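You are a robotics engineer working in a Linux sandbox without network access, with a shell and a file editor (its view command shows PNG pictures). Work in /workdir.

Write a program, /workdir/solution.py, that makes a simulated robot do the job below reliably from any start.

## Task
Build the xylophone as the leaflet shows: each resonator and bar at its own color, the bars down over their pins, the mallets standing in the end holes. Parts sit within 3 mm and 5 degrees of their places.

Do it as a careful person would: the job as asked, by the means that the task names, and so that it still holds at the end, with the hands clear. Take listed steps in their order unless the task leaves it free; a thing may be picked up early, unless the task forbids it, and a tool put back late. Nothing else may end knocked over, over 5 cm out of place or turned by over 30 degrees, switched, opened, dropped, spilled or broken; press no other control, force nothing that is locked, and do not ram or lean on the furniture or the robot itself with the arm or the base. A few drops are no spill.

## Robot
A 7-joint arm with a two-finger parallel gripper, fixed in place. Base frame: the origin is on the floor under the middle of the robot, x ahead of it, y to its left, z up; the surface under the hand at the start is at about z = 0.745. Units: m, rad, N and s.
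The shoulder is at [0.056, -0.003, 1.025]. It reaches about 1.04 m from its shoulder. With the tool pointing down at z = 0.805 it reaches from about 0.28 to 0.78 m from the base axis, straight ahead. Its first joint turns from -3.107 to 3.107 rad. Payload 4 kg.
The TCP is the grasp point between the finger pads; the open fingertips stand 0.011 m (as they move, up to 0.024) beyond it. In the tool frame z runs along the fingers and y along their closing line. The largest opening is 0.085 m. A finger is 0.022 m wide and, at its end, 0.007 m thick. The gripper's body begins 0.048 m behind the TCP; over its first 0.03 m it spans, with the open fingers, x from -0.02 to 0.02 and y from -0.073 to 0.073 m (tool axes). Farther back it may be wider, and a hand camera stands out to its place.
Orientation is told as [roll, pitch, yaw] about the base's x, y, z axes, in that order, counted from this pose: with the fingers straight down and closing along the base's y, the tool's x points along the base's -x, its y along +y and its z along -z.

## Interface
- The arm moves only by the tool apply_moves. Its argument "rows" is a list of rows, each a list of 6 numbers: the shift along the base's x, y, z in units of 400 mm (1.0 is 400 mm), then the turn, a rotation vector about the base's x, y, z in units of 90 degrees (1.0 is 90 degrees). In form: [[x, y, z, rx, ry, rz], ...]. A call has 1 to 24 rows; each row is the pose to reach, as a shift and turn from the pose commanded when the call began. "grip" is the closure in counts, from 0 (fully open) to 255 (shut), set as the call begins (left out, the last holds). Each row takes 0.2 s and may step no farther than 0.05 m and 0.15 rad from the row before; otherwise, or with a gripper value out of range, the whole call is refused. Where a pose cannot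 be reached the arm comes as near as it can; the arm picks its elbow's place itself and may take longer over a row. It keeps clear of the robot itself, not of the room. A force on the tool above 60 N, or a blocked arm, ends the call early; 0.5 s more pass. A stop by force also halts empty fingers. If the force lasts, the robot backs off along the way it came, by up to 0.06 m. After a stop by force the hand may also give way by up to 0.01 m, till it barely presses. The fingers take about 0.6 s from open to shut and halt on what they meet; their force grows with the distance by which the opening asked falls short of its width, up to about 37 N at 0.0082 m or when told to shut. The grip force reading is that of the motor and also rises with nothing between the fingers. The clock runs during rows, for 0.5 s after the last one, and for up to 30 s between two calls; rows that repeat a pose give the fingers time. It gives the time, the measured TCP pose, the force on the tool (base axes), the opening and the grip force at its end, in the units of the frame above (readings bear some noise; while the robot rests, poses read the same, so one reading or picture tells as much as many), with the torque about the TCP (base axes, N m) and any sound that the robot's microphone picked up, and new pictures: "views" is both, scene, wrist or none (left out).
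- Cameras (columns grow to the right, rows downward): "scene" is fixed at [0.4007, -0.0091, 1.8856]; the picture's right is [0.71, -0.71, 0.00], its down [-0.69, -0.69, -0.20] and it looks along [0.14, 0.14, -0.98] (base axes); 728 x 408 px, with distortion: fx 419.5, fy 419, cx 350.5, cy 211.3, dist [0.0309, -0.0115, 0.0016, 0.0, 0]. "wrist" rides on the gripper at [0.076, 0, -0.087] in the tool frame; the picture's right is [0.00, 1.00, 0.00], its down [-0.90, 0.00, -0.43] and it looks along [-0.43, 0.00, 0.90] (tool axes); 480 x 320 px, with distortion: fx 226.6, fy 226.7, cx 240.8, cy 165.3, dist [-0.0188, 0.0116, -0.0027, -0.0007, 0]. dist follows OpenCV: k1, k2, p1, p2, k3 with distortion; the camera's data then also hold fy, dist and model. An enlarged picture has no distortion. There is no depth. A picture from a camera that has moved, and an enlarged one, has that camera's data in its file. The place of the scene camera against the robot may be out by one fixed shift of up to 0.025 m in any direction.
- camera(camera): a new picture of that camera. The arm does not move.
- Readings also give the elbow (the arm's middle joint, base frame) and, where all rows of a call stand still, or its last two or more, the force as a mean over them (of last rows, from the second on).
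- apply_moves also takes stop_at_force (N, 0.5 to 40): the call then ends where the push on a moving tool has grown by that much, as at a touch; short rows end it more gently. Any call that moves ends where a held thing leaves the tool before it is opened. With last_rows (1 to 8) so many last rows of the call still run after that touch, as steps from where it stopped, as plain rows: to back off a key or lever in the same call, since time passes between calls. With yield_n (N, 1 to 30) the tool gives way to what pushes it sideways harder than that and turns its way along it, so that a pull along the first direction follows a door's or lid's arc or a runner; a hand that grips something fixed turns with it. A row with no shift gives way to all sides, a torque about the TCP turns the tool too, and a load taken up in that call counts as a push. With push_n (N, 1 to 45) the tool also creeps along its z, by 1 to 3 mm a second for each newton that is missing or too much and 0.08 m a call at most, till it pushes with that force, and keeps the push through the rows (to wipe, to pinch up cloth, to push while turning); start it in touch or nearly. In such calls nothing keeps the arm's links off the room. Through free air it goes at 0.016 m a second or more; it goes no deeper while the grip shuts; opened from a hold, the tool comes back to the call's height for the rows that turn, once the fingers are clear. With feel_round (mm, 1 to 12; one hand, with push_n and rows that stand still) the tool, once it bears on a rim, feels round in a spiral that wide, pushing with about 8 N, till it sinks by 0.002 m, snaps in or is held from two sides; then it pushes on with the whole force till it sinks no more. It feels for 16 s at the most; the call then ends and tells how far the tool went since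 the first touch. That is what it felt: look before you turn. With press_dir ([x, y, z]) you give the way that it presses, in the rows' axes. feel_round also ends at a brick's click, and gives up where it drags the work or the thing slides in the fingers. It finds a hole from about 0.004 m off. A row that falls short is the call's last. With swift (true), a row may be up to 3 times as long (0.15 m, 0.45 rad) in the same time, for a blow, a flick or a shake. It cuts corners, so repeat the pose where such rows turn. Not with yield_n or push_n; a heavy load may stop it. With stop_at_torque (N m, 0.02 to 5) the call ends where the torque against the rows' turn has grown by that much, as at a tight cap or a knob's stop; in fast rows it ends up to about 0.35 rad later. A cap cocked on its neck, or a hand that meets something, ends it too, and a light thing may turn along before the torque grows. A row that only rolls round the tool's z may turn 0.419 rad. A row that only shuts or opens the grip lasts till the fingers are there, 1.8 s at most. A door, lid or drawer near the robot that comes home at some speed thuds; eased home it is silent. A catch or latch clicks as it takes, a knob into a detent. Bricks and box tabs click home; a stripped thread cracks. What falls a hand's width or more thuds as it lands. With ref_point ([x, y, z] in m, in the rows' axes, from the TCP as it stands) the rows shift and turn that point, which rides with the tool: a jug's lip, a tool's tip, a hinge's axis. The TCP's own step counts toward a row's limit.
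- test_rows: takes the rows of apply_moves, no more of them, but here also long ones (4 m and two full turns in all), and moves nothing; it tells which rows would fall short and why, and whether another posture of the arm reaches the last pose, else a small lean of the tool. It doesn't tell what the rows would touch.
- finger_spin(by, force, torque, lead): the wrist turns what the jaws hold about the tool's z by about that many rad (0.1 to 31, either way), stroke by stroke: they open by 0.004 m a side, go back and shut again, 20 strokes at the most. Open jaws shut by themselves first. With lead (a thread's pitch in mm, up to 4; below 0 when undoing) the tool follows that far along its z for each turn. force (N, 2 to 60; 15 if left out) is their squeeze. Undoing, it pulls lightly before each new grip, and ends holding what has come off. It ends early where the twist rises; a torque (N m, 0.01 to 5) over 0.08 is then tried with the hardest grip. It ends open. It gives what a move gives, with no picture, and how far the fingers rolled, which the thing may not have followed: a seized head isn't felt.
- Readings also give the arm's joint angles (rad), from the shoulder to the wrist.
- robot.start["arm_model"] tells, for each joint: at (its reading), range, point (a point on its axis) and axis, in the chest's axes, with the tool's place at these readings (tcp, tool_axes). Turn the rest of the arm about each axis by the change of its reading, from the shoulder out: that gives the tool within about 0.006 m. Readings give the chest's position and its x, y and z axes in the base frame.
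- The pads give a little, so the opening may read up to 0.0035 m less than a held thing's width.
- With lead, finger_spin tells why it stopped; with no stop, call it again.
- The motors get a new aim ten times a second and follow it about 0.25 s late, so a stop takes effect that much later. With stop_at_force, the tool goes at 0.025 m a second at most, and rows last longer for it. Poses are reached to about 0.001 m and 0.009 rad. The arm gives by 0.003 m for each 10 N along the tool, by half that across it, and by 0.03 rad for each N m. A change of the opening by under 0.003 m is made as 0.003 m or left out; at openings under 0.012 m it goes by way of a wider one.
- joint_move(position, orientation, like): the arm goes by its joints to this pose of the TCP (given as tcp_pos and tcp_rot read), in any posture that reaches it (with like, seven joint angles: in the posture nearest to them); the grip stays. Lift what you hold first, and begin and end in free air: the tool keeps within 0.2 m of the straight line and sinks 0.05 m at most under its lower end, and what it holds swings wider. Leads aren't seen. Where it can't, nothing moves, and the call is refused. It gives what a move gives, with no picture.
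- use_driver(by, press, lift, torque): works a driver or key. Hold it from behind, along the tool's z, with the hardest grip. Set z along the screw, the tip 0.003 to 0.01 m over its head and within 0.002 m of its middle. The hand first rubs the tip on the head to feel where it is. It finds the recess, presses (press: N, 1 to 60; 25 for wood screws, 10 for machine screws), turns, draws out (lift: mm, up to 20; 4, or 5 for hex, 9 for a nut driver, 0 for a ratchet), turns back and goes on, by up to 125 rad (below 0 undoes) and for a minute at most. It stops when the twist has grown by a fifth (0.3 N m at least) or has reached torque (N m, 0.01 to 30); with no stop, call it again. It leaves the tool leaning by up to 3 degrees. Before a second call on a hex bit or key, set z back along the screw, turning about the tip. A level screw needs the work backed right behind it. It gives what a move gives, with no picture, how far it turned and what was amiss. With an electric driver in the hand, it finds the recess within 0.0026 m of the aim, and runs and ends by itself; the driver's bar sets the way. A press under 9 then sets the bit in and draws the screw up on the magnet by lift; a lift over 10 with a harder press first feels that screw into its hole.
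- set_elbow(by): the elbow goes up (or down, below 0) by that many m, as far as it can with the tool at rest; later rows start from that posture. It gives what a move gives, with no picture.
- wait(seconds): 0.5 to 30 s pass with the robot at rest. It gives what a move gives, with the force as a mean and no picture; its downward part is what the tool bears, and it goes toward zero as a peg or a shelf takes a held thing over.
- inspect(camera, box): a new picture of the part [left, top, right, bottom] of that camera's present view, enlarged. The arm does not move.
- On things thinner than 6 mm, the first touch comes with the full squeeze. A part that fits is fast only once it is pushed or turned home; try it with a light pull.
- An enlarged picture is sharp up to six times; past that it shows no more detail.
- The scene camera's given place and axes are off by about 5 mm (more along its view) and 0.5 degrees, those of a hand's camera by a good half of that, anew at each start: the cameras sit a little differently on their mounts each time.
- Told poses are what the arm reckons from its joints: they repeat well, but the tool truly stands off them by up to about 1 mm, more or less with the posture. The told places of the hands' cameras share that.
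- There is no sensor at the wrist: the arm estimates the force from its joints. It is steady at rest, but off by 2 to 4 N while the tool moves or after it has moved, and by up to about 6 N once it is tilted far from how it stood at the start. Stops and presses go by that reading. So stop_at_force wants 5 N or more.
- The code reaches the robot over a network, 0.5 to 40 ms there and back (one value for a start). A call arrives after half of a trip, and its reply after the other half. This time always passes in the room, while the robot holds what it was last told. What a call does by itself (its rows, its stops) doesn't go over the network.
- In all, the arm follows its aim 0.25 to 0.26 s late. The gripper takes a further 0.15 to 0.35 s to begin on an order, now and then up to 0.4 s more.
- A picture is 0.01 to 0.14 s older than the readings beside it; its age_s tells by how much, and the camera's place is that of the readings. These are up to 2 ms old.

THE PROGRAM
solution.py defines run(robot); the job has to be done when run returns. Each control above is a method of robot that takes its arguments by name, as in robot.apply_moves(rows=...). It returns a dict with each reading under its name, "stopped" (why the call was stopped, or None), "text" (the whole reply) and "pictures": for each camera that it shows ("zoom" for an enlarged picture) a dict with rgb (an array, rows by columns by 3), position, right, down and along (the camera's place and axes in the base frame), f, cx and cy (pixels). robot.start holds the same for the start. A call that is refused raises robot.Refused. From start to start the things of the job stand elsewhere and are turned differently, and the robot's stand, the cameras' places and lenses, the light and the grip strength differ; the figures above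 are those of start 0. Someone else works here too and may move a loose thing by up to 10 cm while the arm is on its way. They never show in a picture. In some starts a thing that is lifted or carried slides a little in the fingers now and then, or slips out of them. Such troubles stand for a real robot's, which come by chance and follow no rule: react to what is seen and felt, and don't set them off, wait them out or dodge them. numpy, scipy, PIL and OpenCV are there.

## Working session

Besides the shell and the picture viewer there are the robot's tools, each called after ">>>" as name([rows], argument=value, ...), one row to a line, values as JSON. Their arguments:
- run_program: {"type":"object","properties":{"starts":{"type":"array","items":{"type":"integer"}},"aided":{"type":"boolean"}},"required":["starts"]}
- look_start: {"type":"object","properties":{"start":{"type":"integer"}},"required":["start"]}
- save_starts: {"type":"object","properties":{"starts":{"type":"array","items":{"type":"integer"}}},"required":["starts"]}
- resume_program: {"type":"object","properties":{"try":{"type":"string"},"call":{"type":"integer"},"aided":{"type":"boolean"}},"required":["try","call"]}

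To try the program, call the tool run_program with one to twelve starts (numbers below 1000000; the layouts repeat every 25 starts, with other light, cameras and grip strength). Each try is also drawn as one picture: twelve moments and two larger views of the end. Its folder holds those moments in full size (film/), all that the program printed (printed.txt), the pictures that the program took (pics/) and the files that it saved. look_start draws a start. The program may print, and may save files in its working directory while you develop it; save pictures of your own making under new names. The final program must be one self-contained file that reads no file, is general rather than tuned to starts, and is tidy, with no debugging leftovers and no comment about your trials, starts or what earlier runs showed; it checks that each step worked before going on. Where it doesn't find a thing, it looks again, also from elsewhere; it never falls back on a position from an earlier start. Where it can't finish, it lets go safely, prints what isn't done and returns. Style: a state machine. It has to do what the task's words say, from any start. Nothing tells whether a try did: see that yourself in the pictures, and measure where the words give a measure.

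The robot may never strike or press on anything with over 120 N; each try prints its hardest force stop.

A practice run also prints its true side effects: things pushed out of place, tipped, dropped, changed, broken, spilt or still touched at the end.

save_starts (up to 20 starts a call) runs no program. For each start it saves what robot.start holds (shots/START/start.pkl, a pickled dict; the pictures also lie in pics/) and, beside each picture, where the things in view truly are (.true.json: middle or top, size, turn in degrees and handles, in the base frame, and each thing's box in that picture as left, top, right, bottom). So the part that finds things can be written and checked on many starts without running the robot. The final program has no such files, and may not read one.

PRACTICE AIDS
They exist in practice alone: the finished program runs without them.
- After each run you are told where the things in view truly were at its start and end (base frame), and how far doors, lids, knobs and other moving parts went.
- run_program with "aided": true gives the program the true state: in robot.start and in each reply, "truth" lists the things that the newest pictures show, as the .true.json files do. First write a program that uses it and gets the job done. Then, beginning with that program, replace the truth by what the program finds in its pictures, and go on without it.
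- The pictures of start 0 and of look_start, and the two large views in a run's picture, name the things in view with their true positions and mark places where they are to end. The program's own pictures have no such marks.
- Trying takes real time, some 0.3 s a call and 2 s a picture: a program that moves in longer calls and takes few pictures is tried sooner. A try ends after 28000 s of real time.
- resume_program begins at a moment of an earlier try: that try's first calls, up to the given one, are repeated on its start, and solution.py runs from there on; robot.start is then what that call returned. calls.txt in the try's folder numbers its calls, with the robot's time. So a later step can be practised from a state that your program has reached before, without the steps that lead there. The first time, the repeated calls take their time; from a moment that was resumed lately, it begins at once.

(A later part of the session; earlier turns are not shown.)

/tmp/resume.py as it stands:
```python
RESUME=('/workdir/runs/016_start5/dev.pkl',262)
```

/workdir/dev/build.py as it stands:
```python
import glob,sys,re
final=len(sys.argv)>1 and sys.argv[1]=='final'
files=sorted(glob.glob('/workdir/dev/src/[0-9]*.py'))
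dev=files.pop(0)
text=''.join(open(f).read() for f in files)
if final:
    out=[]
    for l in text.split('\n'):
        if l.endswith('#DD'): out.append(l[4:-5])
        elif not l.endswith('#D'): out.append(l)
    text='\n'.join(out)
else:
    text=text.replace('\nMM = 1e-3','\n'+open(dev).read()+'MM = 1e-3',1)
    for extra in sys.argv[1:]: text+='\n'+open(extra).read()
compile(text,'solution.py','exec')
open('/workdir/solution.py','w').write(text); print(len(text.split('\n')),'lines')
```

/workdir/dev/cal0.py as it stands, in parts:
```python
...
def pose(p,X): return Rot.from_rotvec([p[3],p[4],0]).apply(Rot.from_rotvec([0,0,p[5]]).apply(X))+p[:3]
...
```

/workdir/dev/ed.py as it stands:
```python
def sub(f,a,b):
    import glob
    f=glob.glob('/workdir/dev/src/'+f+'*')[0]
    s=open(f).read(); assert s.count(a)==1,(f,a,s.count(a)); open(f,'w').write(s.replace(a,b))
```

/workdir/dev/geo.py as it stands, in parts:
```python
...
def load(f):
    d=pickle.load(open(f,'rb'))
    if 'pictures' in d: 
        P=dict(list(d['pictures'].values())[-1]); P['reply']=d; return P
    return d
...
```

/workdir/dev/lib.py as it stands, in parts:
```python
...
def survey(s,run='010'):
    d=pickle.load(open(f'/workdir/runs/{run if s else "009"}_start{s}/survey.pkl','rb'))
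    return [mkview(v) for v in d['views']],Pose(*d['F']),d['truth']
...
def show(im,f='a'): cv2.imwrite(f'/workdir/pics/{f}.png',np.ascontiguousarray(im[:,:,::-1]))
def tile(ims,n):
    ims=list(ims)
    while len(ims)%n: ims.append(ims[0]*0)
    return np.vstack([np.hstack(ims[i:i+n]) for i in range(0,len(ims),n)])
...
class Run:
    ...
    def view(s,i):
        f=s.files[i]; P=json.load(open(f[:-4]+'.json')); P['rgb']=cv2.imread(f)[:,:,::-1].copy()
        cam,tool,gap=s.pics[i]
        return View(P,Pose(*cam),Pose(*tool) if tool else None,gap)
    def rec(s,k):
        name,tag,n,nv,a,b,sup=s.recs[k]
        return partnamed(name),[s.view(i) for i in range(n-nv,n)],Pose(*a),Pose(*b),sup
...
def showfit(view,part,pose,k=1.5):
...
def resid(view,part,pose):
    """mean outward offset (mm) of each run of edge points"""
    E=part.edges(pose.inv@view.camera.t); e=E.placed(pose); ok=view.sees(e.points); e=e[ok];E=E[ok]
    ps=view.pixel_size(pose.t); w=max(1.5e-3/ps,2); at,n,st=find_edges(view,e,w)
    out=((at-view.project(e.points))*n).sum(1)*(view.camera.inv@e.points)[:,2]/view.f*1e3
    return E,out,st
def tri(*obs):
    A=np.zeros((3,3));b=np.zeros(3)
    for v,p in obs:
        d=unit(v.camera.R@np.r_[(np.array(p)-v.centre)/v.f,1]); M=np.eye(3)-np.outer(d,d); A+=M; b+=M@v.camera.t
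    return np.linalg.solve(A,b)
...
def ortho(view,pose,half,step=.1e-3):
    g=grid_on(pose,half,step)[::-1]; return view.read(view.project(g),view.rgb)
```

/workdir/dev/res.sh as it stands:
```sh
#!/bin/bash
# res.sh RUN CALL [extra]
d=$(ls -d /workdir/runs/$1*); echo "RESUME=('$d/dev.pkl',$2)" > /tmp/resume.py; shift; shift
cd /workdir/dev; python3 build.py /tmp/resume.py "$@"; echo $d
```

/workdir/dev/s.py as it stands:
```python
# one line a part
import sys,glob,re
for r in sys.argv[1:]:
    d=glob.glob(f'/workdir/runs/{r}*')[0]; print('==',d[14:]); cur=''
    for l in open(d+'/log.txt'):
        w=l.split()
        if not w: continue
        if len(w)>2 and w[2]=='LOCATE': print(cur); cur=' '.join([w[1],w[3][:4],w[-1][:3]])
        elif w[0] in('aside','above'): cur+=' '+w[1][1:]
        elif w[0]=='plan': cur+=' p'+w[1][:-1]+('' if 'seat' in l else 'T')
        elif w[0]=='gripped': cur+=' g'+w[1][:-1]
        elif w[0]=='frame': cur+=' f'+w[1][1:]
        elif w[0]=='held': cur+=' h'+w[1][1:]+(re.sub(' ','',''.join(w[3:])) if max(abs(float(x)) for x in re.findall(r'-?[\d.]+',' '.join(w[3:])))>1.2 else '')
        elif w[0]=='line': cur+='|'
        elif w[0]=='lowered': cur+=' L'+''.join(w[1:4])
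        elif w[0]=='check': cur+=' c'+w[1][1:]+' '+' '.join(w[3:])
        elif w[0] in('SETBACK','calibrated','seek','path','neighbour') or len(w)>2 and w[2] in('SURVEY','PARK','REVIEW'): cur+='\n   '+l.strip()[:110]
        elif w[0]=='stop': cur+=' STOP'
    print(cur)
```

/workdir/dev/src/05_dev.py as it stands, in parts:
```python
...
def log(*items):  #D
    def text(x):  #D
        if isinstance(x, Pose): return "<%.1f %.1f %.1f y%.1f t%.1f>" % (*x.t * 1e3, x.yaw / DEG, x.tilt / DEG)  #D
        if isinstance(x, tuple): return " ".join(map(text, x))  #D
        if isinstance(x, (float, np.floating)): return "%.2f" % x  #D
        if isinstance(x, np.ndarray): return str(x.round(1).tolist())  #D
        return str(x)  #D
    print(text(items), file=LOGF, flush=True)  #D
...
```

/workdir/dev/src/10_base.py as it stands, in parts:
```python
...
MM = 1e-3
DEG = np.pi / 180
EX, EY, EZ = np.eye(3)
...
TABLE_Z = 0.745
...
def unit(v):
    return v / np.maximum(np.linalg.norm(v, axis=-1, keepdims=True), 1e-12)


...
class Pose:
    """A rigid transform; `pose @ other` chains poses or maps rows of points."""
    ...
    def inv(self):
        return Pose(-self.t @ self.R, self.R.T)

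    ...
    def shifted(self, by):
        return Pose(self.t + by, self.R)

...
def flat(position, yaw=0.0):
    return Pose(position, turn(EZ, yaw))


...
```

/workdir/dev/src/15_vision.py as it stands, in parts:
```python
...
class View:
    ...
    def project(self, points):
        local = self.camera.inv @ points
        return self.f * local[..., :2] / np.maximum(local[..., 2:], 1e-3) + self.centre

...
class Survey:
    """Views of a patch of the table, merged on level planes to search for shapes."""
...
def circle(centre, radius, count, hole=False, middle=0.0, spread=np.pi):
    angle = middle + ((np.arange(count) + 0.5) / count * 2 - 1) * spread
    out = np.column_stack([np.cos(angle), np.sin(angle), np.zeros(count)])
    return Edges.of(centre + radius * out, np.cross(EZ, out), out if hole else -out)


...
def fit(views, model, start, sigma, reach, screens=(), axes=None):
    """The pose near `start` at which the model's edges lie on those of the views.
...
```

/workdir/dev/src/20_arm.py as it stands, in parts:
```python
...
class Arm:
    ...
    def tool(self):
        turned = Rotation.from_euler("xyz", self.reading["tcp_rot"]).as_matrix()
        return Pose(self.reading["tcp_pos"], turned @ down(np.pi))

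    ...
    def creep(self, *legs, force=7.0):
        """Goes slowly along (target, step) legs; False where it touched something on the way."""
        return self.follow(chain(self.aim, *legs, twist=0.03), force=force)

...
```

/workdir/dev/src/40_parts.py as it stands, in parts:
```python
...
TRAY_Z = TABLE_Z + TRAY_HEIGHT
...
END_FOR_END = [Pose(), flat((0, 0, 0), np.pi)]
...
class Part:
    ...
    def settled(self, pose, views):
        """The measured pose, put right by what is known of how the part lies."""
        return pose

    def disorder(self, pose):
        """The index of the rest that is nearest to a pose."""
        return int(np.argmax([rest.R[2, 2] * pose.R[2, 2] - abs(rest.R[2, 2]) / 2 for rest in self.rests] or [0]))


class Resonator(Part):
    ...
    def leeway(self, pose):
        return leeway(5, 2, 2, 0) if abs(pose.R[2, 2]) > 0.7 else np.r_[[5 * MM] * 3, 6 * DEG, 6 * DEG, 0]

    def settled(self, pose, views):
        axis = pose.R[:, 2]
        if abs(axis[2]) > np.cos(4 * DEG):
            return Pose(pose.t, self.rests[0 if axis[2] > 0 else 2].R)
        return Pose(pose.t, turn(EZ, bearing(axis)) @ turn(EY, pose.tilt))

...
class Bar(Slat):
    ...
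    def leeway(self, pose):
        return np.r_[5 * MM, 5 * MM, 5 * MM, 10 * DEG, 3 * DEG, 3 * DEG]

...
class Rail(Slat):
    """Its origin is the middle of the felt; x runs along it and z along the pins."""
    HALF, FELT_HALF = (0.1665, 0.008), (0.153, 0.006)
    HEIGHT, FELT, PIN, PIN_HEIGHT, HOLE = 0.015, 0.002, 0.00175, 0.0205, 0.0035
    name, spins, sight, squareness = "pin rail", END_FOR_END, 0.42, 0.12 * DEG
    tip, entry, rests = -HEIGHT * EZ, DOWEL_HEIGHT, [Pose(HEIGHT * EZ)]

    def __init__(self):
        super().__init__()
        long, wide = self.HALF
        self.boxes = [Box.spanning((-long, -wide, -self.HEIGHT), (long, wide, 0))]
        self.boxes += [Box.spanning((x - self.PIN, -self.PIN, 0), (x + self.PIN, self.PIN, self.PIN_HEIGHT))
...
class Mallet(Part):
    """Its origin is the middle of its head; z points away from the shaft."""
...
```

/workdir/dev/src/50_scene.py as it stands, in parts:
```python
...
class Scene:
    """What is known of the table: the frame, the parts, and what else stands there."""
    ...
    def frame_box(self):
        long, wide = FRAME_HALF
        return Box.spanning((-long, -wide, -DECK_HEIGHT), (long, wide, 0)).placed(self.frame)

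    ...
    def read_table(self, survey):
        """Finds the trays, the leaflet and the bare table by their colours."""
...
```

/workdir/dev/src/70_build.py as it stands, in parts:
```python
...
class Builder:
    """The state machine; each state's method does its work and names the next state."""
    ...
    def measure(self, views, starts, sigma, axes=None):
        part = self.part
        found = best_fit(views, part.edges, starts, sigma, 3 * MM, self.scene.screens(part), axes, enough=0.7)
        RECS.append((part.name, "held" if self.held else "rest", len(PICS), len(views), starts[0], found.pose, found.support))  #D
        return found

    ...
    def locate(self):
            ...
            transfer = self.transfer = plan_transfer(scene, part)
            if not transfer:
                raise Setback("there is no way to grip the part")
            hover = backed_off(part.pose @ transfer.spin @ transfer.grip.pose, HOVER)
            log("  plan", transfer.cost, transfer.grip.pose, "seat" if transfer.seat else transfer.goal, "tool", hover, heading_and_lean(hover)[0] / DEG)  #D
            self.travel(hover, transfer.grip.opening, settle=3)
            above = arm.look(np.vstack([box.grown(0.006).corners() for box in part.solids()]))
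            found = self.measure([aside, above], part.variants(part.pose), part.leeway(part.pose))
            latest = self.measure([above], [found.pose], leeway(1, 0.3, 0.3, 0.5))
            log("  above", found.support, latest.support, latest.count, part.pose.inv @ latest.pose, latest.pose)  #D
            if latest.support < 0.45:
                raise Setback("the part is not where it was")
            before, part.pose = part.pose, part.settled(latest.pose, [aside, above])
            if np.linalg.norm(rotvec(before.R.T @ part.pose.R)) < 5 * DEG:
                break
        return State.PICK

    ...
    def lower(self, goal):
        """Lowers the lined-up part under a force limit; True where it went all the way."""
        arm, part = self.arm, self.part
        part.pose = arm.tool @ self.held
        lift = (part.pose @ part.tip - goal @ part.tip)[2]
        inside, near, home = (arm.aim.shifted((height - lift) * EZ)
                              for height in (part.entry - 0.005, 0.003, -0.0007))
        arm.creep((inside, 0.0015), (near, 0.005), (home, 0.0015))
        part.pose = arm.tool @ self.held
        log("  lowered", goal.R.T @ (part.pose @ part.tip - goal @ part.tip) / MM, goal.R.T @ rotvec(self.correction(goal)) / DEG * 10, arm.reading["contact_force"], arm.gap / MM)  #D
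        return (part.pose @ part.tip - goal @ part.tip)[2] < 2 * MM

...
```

```bash
cd /workdir/dev; python3 s.py 021
```

```text
== 021_start5

   seek 0.78 0.97 304 <566.8 -4.5 831.4 y-85.2 t0.0>
   calibrated 0.59 [-2.5, 1.0, 2.3] <563.0 -1.4 829.9 y-85.0 t0.0>
   32 #15 SURVEY None
#34 red res .79 p0.3 .79 g32.8 f.98 h.95[-1.1,0.1,1.3][0.5,-0.1,-0.0] f.98 h.97|| L[-0.2,0.2,-0.7] f.98 c.94 <0.8 0.2 -0.6 y0.0 t0.2>
#50 oran res .81 p0.6 .79 g32.8 f.00 h.85[-0.9,0.1,1.8][0.1,-0.4,0.0] f.98 h.86| L[0.3,-0.1,-0.6] f.99 c.98 <0.9 -0.2 -0.6 y0.0 t0.0>
#65 yell res .78 p1.5 .80 g32.4 f.97 h.86 f.99 h.89| L[-0.6,-0.1,-1.6] f.98 c.98 <0.7 -0.4 -0.6 y0.0 t0.1>
#80 gree res .78 p0.5 .76 g32.4 f.98 h.84 f.98 h.87|| L[0.1,-0.3,-0.2] f.99 c.94 <0.4 -0.3 -1.2 y0.0 t0.2>
#96 teal res .79 p0.4 .76 g32.4 f.00 h.92 f.00 h.94||| L[-0.2,-0.3,-0.2] f.00 c.94 <0.8 -0.2 -0.4 y-0.0 t0.1>
#113 blue res .78 p1.9 .77 g32.4 f.98 h.94[-1.0,0.1,1.4][0.7,-0.6,0.0] f.94 h.94| L[-0.1,-0.3,-0.5] f.99 c.91 <0.9 0.5 -0.7 y-0.0 t0.2>
#128 purp res .79 p0.5 .77 g32.4 f.99 h.94[-0.4,0.1,1.5][0.3,-0.5,0.0] f.97 h.94| L[-0.1,0.0,-1.6] f.98 c.93 <0.8 -0.2 -0.9 y-0.0 t0.1>
#143 pink res .79 p0.9 .79 g32.8 f.98 h.87[-1.1,0.1,1.8][-0.1,-0.7,-0.0] f.97 h.91| L[-0.4,-0.1,-0.5] f.97 c.94 <0.9 -0.1 -0.6 y0.0 t0.1>
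#158 pin rai .91 p2.7 .88 g16.0 f.97 h.91 f.95 h.91| L[-0.3,0.3,2.5] f.94 h.94 f.92 h.91| STOP L[0.4,0.5,2.9] f.95 h.90 f.96 h.94||| STOP L[-0.7,0.8,2.7] f.94 h.92 f.93 h.87|| STOP L[0.4,0.8,3.5] f.95 h.89 f.95 h.91|||||| STOP L[0.5,0.5,4.0]
   SETBACK pin rail the part did not go home
   336 #202 PARK pin rail
```

```bash
cd /workdir/dev; grep -A32 "#158 LOCATE" ../runs/021_start5/log.txt | cut -c1-120; python3 - <<'E'
from lib import *
R=Run('021'); k=[i for i,r in enumerate(R.recs) if r[0]=='pin rail']; ims=[]
for i in (k[0],k[2],k[3],k[4]):
    p,V,a,b,sup=R.rec(i); ims.append(showfit(V[-1],p,b))
show(tile(ims,2))
E
```

```text
278 #158 LOCATE pin rail
  aside 0.91 133 <0.4 0.7 1.3 y-0.0 t0.5>
  plan 2.75 <69.8 0.0 13.0 y0.0 t165.0> seat tool <574.9 -370.9 835.6 y0.1 t165.0> 0.10
  above 0.88 0.98 83 <0.0 -0.4 -0.1 y-0.1 t0.6> <505.1 -371.5 772.6 y0.0 t0.6>
284 #162 PICK pin rail
  gripped 16.00 22.30 [0.1, -0.1, -0.4] [1.2, -1.2, 1.7]
290 #165 MOUNT pin rail
  frame 0.97 93 <0.3 0.2 -0.1 y-0.1 t0.0>
  held 0.91 65 [-0.0, -0.0, -0.2] [0.2, -0.3, -0.0]
  frame 0.95 84 <-0.1 -0.0 -0.0 y0.1 t0.0>
  held 0.91 65 [-0.0, 0.2, -0.1] [-0.1, -0.0, -0.1]
    line [0.3, 0.1, 0.4] [-0.5, 3.0, 0.9]
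  lowered [-0.3, 0.3, 2.5] [-1.6, -0.4, 0.6] [2.9, -0.4, 6.3] 16.00
  frame 0.94 86 <-0.0 -0.3 0.0 y-0.1 t0.0>
  held 0.94 65 [0.0, -0.0, -0.1] [-0.3, -0.0, -0.1]
  frame 0.92 84 <0.0 0.0 -0.0 y0.0 t0.0>
  held 0.91 65 [0.1, 0.0, -0.1] [0.1, -0.1, 0.0]
    line [-0.4, -0.2, -0.1] [-1.1, -4.7, -0.6]
  stop stopped in row 11: the force on the tool changed by as much as was asked; the commanded pose now lies on the row'
  lowered [0.4, 0.5, 2.9] [-1.1, -3.5, -0.6] [0.8, -0.5, 2.3] 16.00
  frame 0.95 89 <0.2 0.2 -0.0 y0.0 t0.0>
  held 0.90 65 [0.1, -0.1, -0.0] [-0.2, -0.0, -0.0]
  frame 0.96 84 <-0.1 -0.1 -0.0 y0.0 t0.0>
  held 0.94 65 [0.0, 0.1, -0.1] [0.1, -0.1, -0.0]
    line [1.4, -1.1, 0.1] [-1.8, 0.1, 0.0]
    line [0.1, 0.7, -0.5] [-1.8, 0.1, 0.0]
    line [0.3, -0.2, 0.2] [-1.8, 0.1, 0.0]
  stop stopped in row 10: the force on the tool changed by as much as was asked; the commanded pose now lies on the row'
  lowered [-0.7, 0.8, 2.7] [-1.3, -1.7, 0.2] [2.5, -0.6, 3.4] 16.00
  frame 0.94 90 <0.3 -0.4 0.1 y-0.1 t0.0>
  held 0.92 65 [-0.3, -0.1, 0.1] [0.1, 0.9, 0.1]
  frame 0.93 84 <-0.3 -0.2 0.1 y0.0 t0.0>
  held 0.87 65 [0.0, 0.0, 0.3] [-0.1, -0.0, -0.1]
```

View /workdir/pics/a.png

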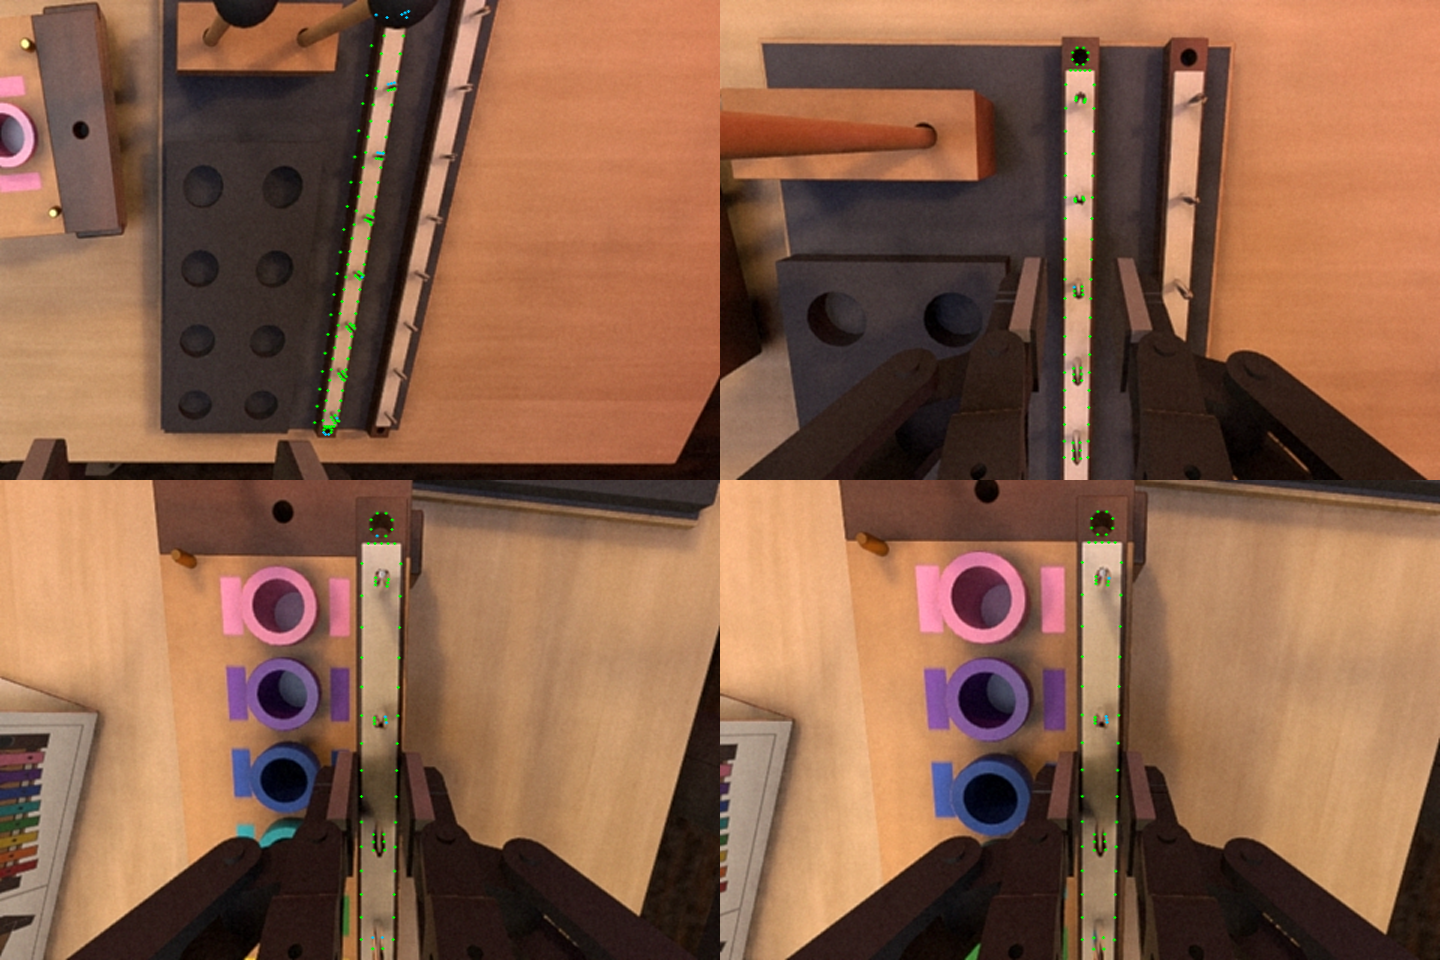

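```bash
cd /workdir/dev; python3 - <<'E'
from ed import sub
sub('40','0.015, 0.002, 0.00175, 0.0205, 0.0035','0.016, 0.0025, 0.00175, 0.020, 0.0035')
sub('40','''    def disorder(self, pose):''','''    def grounded(self, pose):
        """The pose at the exact height of the table or a tray, where the part rests squarely on one."""
        for rest, ground in product(self.rests, (TABLE_Z, TRAY_Z)):
            drop = pose.t[2] - rest.t[2] - ground
            if abs(rest.R[2, 2] - pose.R[2, 2]) < 1e-4 and abs(drop) < 4 * MM:
                return pose.shifted(-drop * EZ)
        return pose

    def disorder(self, pose):''')
sub('70','''            latest = self.measure([above], [found.pose], leeway(1, 0.3, 0.3, 0.5))''','''            latest = self.measure([above], [part.grounded(part.settled(found.pose, []))], leeway(1.5, 0.3, 0.3, 0.5))''')
sub('70','goal @ part.tip)[2] < 2 * MM','goal @ part.tip)[2] < 3 * MM')
E
cat > x.py <<'E'
_lower=Builder.lower
def lower(self,goal):
    if isinstance(self.part,Mallet):
        ok=_lower(self,goal)
        if ok:
            self.arm.creep((self.arm.aim.shifted(-.05*EZ),.003)); log('SETBACK deeper',(self.arm.tool@self.held@self.part.tip-goal@self.part.tip)/MM)
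        return ok
    return _lower(self,goal)
Builder.lower=lower
E
./res.sh 021 158 x.py
```

```text
1772 lines
/workdir/runs/021_start5
```

>>> resume_program(try="021_start5", call=158)

```text
start 5: the program ran to its end; ended at 581 s after 190 calls; force stops 0; side effects: none; picture: runs/022_start5/film.png
truly, at the start (base frame, m): xylophone frame middle [0.564, -0.003, 0.793], turned -85.0 degrees; red resonator middle [0.486, -0.313, 0.795], turned -90.0 degrees; red xylophone bar middle [0.495, 0.332, 0.761], turned 1.0 degrees; orange resonator middle [0.428, -0.257, 0.791], turned -90.0 degrees; orange xylophone bar middle [0.621, 0.326, 0.761], turned 1.0 degrees; yellow resonator middle [0.544, -0.313, 0.787], turned -90.0 degrees; yellow xylophone bar middle [0.36, 0.337, 0.761], turned -175.0 degrees; green resonator middle [0.37, -0.257, 0.785], turned -90.0 degrees; green xylophone bar middle [0.579, 0.333, 0.761], turned 1.0 degrees; teal resonator middle [0.428, -0.313, 0.781], turned -90.0 degrees; teal xylophone bar middle [0.453, 0.323, 0.761], turned 1.0 degrees; blue resonator middle [0.544, -0.257, 0.778], turned -90.0 degrees; blue xylophone bar middle [0.663, 0.335, 0.761], turned 1.0 degrees; purple resonator middle [0.37, -0.313, 0.776], turned -90.0 degrees; purple xylophone bar middle [0.537, 0.325, 0.761], turned 1.0 degrees; pink resonator middle [0.486, -0.257, 0.774], turned -90.0 degrees
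truly, at the end (base frame, m): xylophone frame middle [0.564, -0.003, 0.793], turned -85.0 degrees; red resonator middle [0.553, 0.137, 0.801], turned -40.0 degrees; red xylophone bar middle [0.552, 0.139, 0.853], turned -85.0 degrees; orange resonator middle [0.556, 0.098, 0.805], turned 4.0 degrees; orange xylophone bar middle [0.556, 0.097, 0.853], turned -85.0 degrees; yellow resonator middle [0.559, 0.057, 0.809], turned 6.0 degrees; yellow xylophone bar middle [0.559, 0.059, 0.853], turned -85.0 degrees; green resonator middle [0.563, 0.018, 0.811], turned 7.0 degrees; green xylophone bar middle [0.562, 0.017, 0.853], turned -85.0 degrees; teal resonator middle [0.566, -0.023, 0.815], turned -84.0 degrees; teal xylophone bar middle [0.565, -0.021, 0.853], turned -85.0 degrees; blue resonator middle [0.57, -0.063, 0.818], turned 168.0 degrees; blue xylophone bar middle [0.568, -0.061, 0.853], turned -85.0 degrees; purple resonator middle [0.573, -0.103, 0.82], turned -99.0 degrees; purple xylophone bar middle [0.572, -0.101, 0.853], turned -85.0 degrees; pink resonator middle [0.576, -0.141, 0.821], turned 4.0 degrees
Not mounted: mallet, mallet
```

```bash
cd /workdir/dev; python3 s.py 022
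```

```text
== 022_start5

#158 pin rai .92 p2.7 .92 g16.0 f.94 h.88 f.91 h.86||| L[0.2,0.3,0.9] f.97 c.87 <0.1 0.5 0.7 y0.0 t0.3>
#176 pin rai .93 p1.4 .89 g16.0 f.94 h.89 f.96 h.83||| STOP L[0.2,0.2,1.6] f.95 c.91 <0.0 0.6 1.0 y-0.0 t0.1>
#193 red bar .89 p2.0 .86 g26.0 f.95 h.86 f.88 h.86|||| L[0.0,0.2,-0.2] f.96 c.89 <0.6 0.0 0.2 y-0.0 t0.2>
#211 oran bar .90 p4.4 .88 g26.0 f.92 h.86 f.89 h.85||| L[0.4,0.4,0.1] f.93 c.92 <0.3 0.4 0.2 y0.2 t0.3>
#228 yell bar .86 p4.9 .87 g26.0 f.89 h.83 f.68 h.83|| L[0.3,-0.1,0.5] f.73 c.87 <0.4 -0.4 0.3 y-0.1 t0.1>
#244 gree bar .92 p4.5 .89 g26.0 f.90 h.82 f.85 h.85| L[-0.3,-0.5,-0.5] f.84 c.89 <-0.5 -0.4 -0.6 y-0.1 t0.3>
#259 teal bar .89 p4.4 .89 g26.0 f.85 h.86 f.75 h.84| L[0.3,0.1,-0.3] f.79 c.87 <-0.0 0.3 -0.0 y0.3 t0.2>
#274 blue bar .76 p3.6 .80 g26.0 f.00 h.87 f.79 h.87| L[0.2,0.9,0.3] f.80 c.86 <-0.2 0.7 0.4 y0.2 t0.4>
#289 purp bar .90 p3.7 .86 g26.0 f.86 h.83 f.91 h.83||| L[0.3,0.2,0.1] f.88 c.86 <0.2 0.6 0.2 y-0.1 t0.1>
#306 pink bar .91 p3.6 .88 g26.0 f.94 h.77 f.86 h.77| L[0.6,-0.1,0.3] f.92 c.87 <0.5 -0.2 -0.3 y0.1 t0.3>
#321 mall mal .91 p0.0 .53
   SETBACK mallet the part is not where it was
   seek 0.67 0.39 62 <537.2 -3.9 829.4 y-84.8 t0.0>
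   seek 0.69 0.35 66 <593.1 1.1 829.5 y-85.9 t0.0>
   seek 0.69 0.38 55 <538.1 -4.1 829.6 y-84.7 t0.0>
   seek 0.69 0.57 61 <574.1 -0.6 829.4 y-84.4 t0.0>
   seek 0.39 0.38 67 <564.8 -156.6 830.4 y96.1 t0.0>
   seek 0.64 0.73 20 <581.7 0.9 828.8 y-84.5 t0.0>
   seek 0.49 0.14 49 <533.9 89.2 830.9 y-84.0 t0.0>
   seek 0.68 0.46 77 <577.6 -0.3 829.5 y-83.9 t0.0>
   577 #346 PARK mallet
```

```bash
cd /workdir/dev; grep -A6 "#321 LOCATE" ../runs/022_start5/log.txt | cut -c1-120; python3 - <<'E'
from lib import *
R=Run('022'); k=[i for i,r in enumerate(R.recs) if r[0]=='mallet']; ims=[]
for i in (k[0],k[2]):
    p,V,a,b,sup=R.rec(i); ims.append(showfit(V[-1],p,b))
n=R.recs[k[2]][2]
ims+=[cv2.resize(R.view(i).rgb,(720,480)) for i in (n+1,n+3)]
show(tile(ims,2))
E
```

```text
541 #321 LOCATE mallet
  aside 0.91 52 <-3.5 -0.2 -6.5 y0.0 t1.0>
  plan 0.00 <0.0 0.0 13.6 y0.0 t180.0> seat tool <624.1 -253.2 989.0 y-25.0 t178.3> -24.95
  above 0.53 0.21 54 <-0.8 -0.2 -1.4 y-0.0 t0.2> <624.7 -251.3 924.0 y-84.9 t1.6>
SETBACK mallet the part is not where it was
545 #325 RECOVER mallet
548 #329 FIND_FRAME mallet
```

View /workdir/pics/a.png

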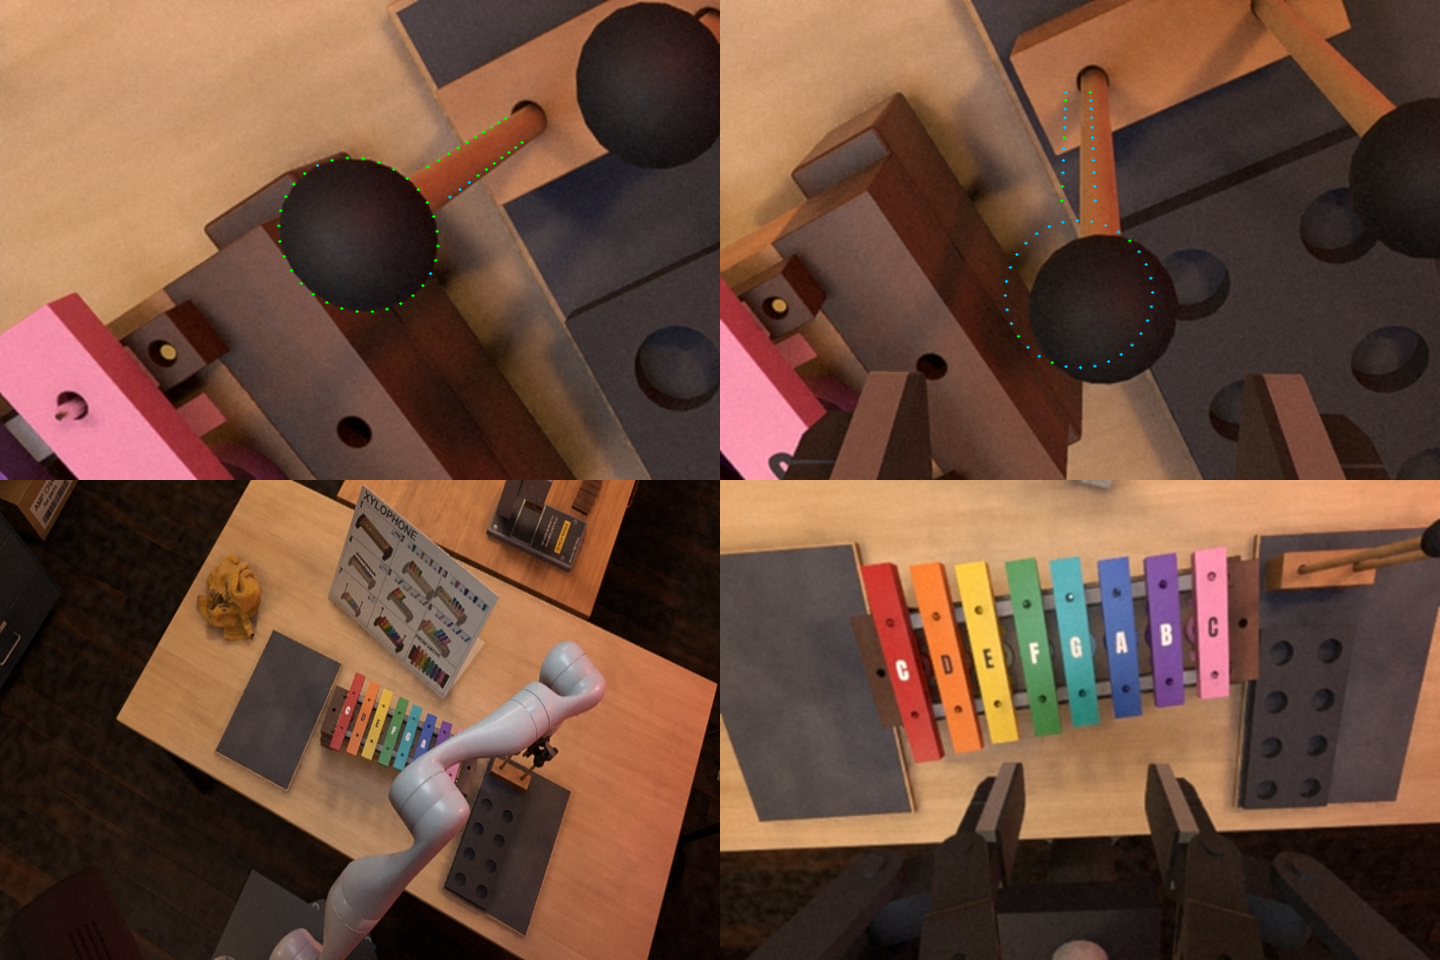

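```bash
cd /workdir/dev; python3 - <<'E'
from lib import *
R=Run('022'); k=[i for i,r in enumerate(R.recs) if r[0]=='mallet']
p,V,a,b,sup=R.rec(k[1]); A,B=V
c=tri((A,(359/1.5,234/1.5)),(B,((1103-720)/1.5,309/1.5))); print(c*1e3)
h=tri((A,(529/1.5,117/1.5)),(B,((1093-720)/1.5,78/1.5))); print('hole',h*1e3)
for H,S in ((12.5,3.7),(12.4,3.5),(12.3,3.9)):
    Mallet.HEAD,Mallet.SHAFT=H*MM,S*MM
    f=fit(V,p.edges,Pose(c),leeway(3,3,2,0),2*MM); print(H,S,f.support,f.pose.t*1e3,f.pose.R[:,2]/DEG)
    for v in V:
        E,out,st=resid(v,p,f.pose); print('   ',[(int(x),round(float(np.median(out[(E.face==x)&(st>.5)])),2)) for x in np.unique(E.face)])
import json
for s in range(25):
  for f in glob.glob(f'/workdir/shots/{s}/pics/*.true.json'):
    d=json.load(open(f))
    for t in (d if isinstance(d,list) else d.get('things',d)):
        if 'mallet' in t['name'] or 'rail' in t['name']: print(s,{k:t[k] for k in ('name','centre','size','tilt','foot_top_z')})
E
```

```text
[ 625.33 -256.27  935.22]
hole [ 629.83 -256.01  788.41]
12.5 3.7 0.7566962242126465 [ 625.01 -255.9   934.02] [-0.24 -0.32 57.29]
    [(0, -0.14), (1, -0.73), (2, 1.04)]
    [(0, -0.12), (1, 0.19), (2, 0.64)]
12.4 3.5 0.7131816744804382 [ 625.09 -255.99  934.37] [-0.14 -0.18 57.3 ]
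    [(0, -0.06), (1, -0.77), (2, -0.31)]
    [(0, -0.05), (1, 0.08), (2, 1.18)]
12.3 3.9 0.809999942779541 [ 625.15 -256.05  934.59] [-0.23 -0.55 57.29]
    [(0, 0.02), (1, -0.79), (2, 1.12)]
    [(0, 0.02), (1, 0.15), (2, 0.25)]
```

```bash
cd /workdir/dev; python3 - <<'E'
from lib import *
R=Run('022'); k=[i for i,r in enumerate(R.recs) if r[0]=='mallet']
p,V,a,b,sup=R.rec(k[1]); ims=[]
c=np.array([625.2,-256.1,934.7])*MM
for v in V:
    x=unit(np.cross(v.camera.t-c,EZ)); P=Pose(c-.08*EZ,np.column_stack([EZ,x,np.cross(EZ,x)]))
    im=ortho(v,P,(.1,.012),.15e-3).copy()
    for y in (-4,0,4): im[int(80+y/.15),::8]=(0,255,0)
    ims.append(im)
show(np.vstack(ims))
E
```

```text
(no output)
```

View /workdir/pics/a.png

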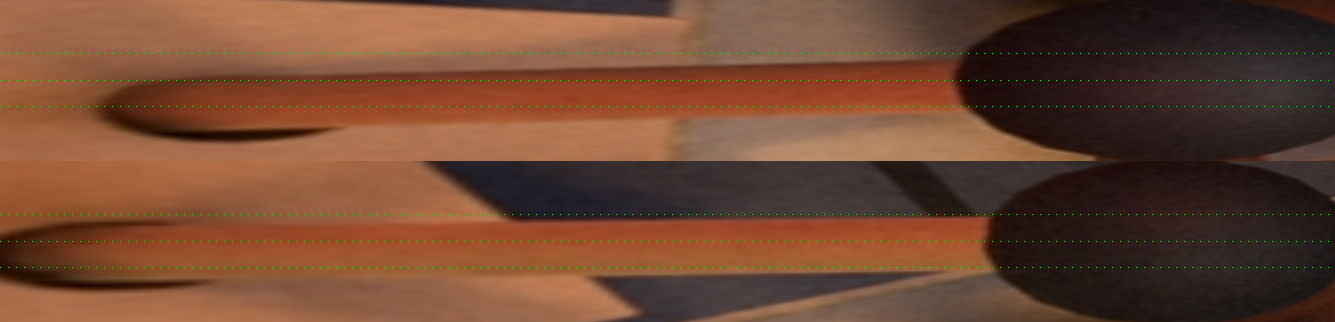

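```bash
cd /workdir/dev; cat > /tmp/t.py <<'E'
from lib import *
ims=[]
for s in (0,2,7,12,18,20):
    V,F,T=survey(s); sc=Scene(); sc.frame=F
    sv=Survey(V,F@Pose((0,.02,0)),(.62,.40),[sc.frame_box()]); sc.read_table(sv)
    print(s,[(np.round((F.inv@b.pose).t*1e3).tolist(),round((F.inv@b.pose).yaw/DEG)) for b in sc.fixtures])
    tr=max(sc.fixtures[:2],key=lambda b:(F.inv@b.pose.t)[0]).pose
    if tr.R[:,0]@F.R[:,1]<0: tr=tr@END_FOR_END[1]
    v=min(V,key=lambda v:np.linalg.norm(v.project(tr.t)-(240,160)))
    im=ortho(v,flat([*tr.t[:2],.775],tr.yaw),(.18,.12),.0005).copy()
    for x in range(-150,151,50):
        for y in range(-100,101,50): cv2.circle(im,(360+2*x,240-2*y),2,(0,255,0),-1)
    ims.append(im)
show(cv2.resize(tile(ims,2),None,fx=.9,fy=.9))
E
cp /tmp/t.py tt.py; python3 tt.py
```

```text
0 [([-337.0, -13.0, -85.0], 83), ([308.0, -93.0, -85.0], 84), ([-154.0, 371.0, 32.0], 2)]
2 [([329.0, -71.0, -85.0], 86), ([-343.0, -17.0, -85.0], 83), ([-226.0, 327.0, 32.0], -2)]
7 [([-343.0, -6.0, -85.0], 78), ([315.0, -97.0, -85.0], 84), ([-161.0, 336.0, 32.0], -14)]
12 [([-349.0, -64.0, -85.0], 90), ([312.0, -60.0, -85.0], 91), ([-188.0, 263.0, 33.0], 2)]
18 [([312.0, -84.0, -86.0], 84), ([-344.0, -15.0, -86.0], 84), ([-194.0, 365.0, 32.0], 4)]
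20 [([-332.0, -63.0, -86.0], 90), ([333.0, -71.0, -86.0], 90), ([-111.0, 327.0, 32.0], -16)]
```

View /workdir/pics/a.png

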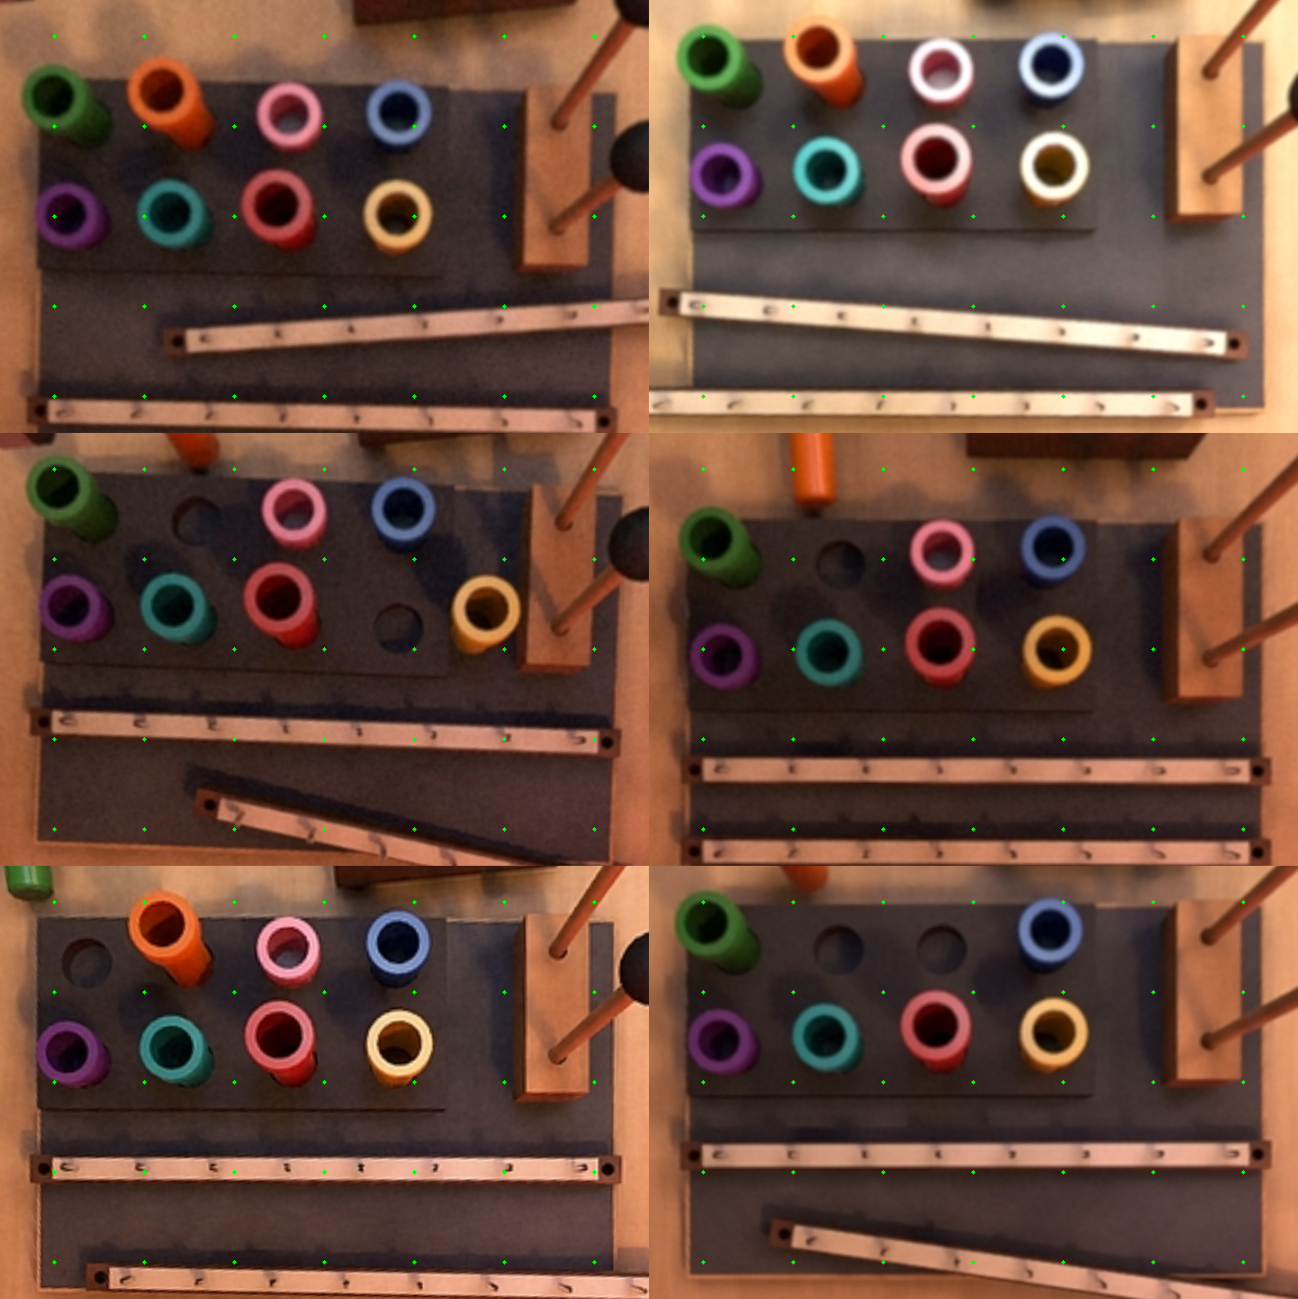

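```bash
cd /workdir/dev; cat > tt.py <<'E'
from lib import *
V,F,T=survey(2); sc=Scene(); sc.frame=F
sv=Survey(V,F@Pose((0,.02,0)),(.62,.40),[sc.frame_box()]); sc.read_table(sv)
tr=max(sc.fixtures[:2],key=lambda b:(F.inv@b.pose.t)[0]).pose
if tr.R[:,0]@F.R[:,1]<0: tr=tr@END_FOR_END[1]
ims=[]
for z in (.755,.767,.788):
  for v in (V[5],V[6]):
    im=ortho(v,flat([*tr.t[:2],z],tr.yaw),(.18,.12),.0005).copy(); im=np.uint8(255*(im/255)**.6)
    for x in range(-150,151,50):
        for y in range(-100,101,50): cv2.circle(im,(360+2*x,240-2*y),2,(0,255,0),-1)
    ims.append(im)
show(tile(ims,2))
E
python3 tt.py
```

```text
(no output)
```

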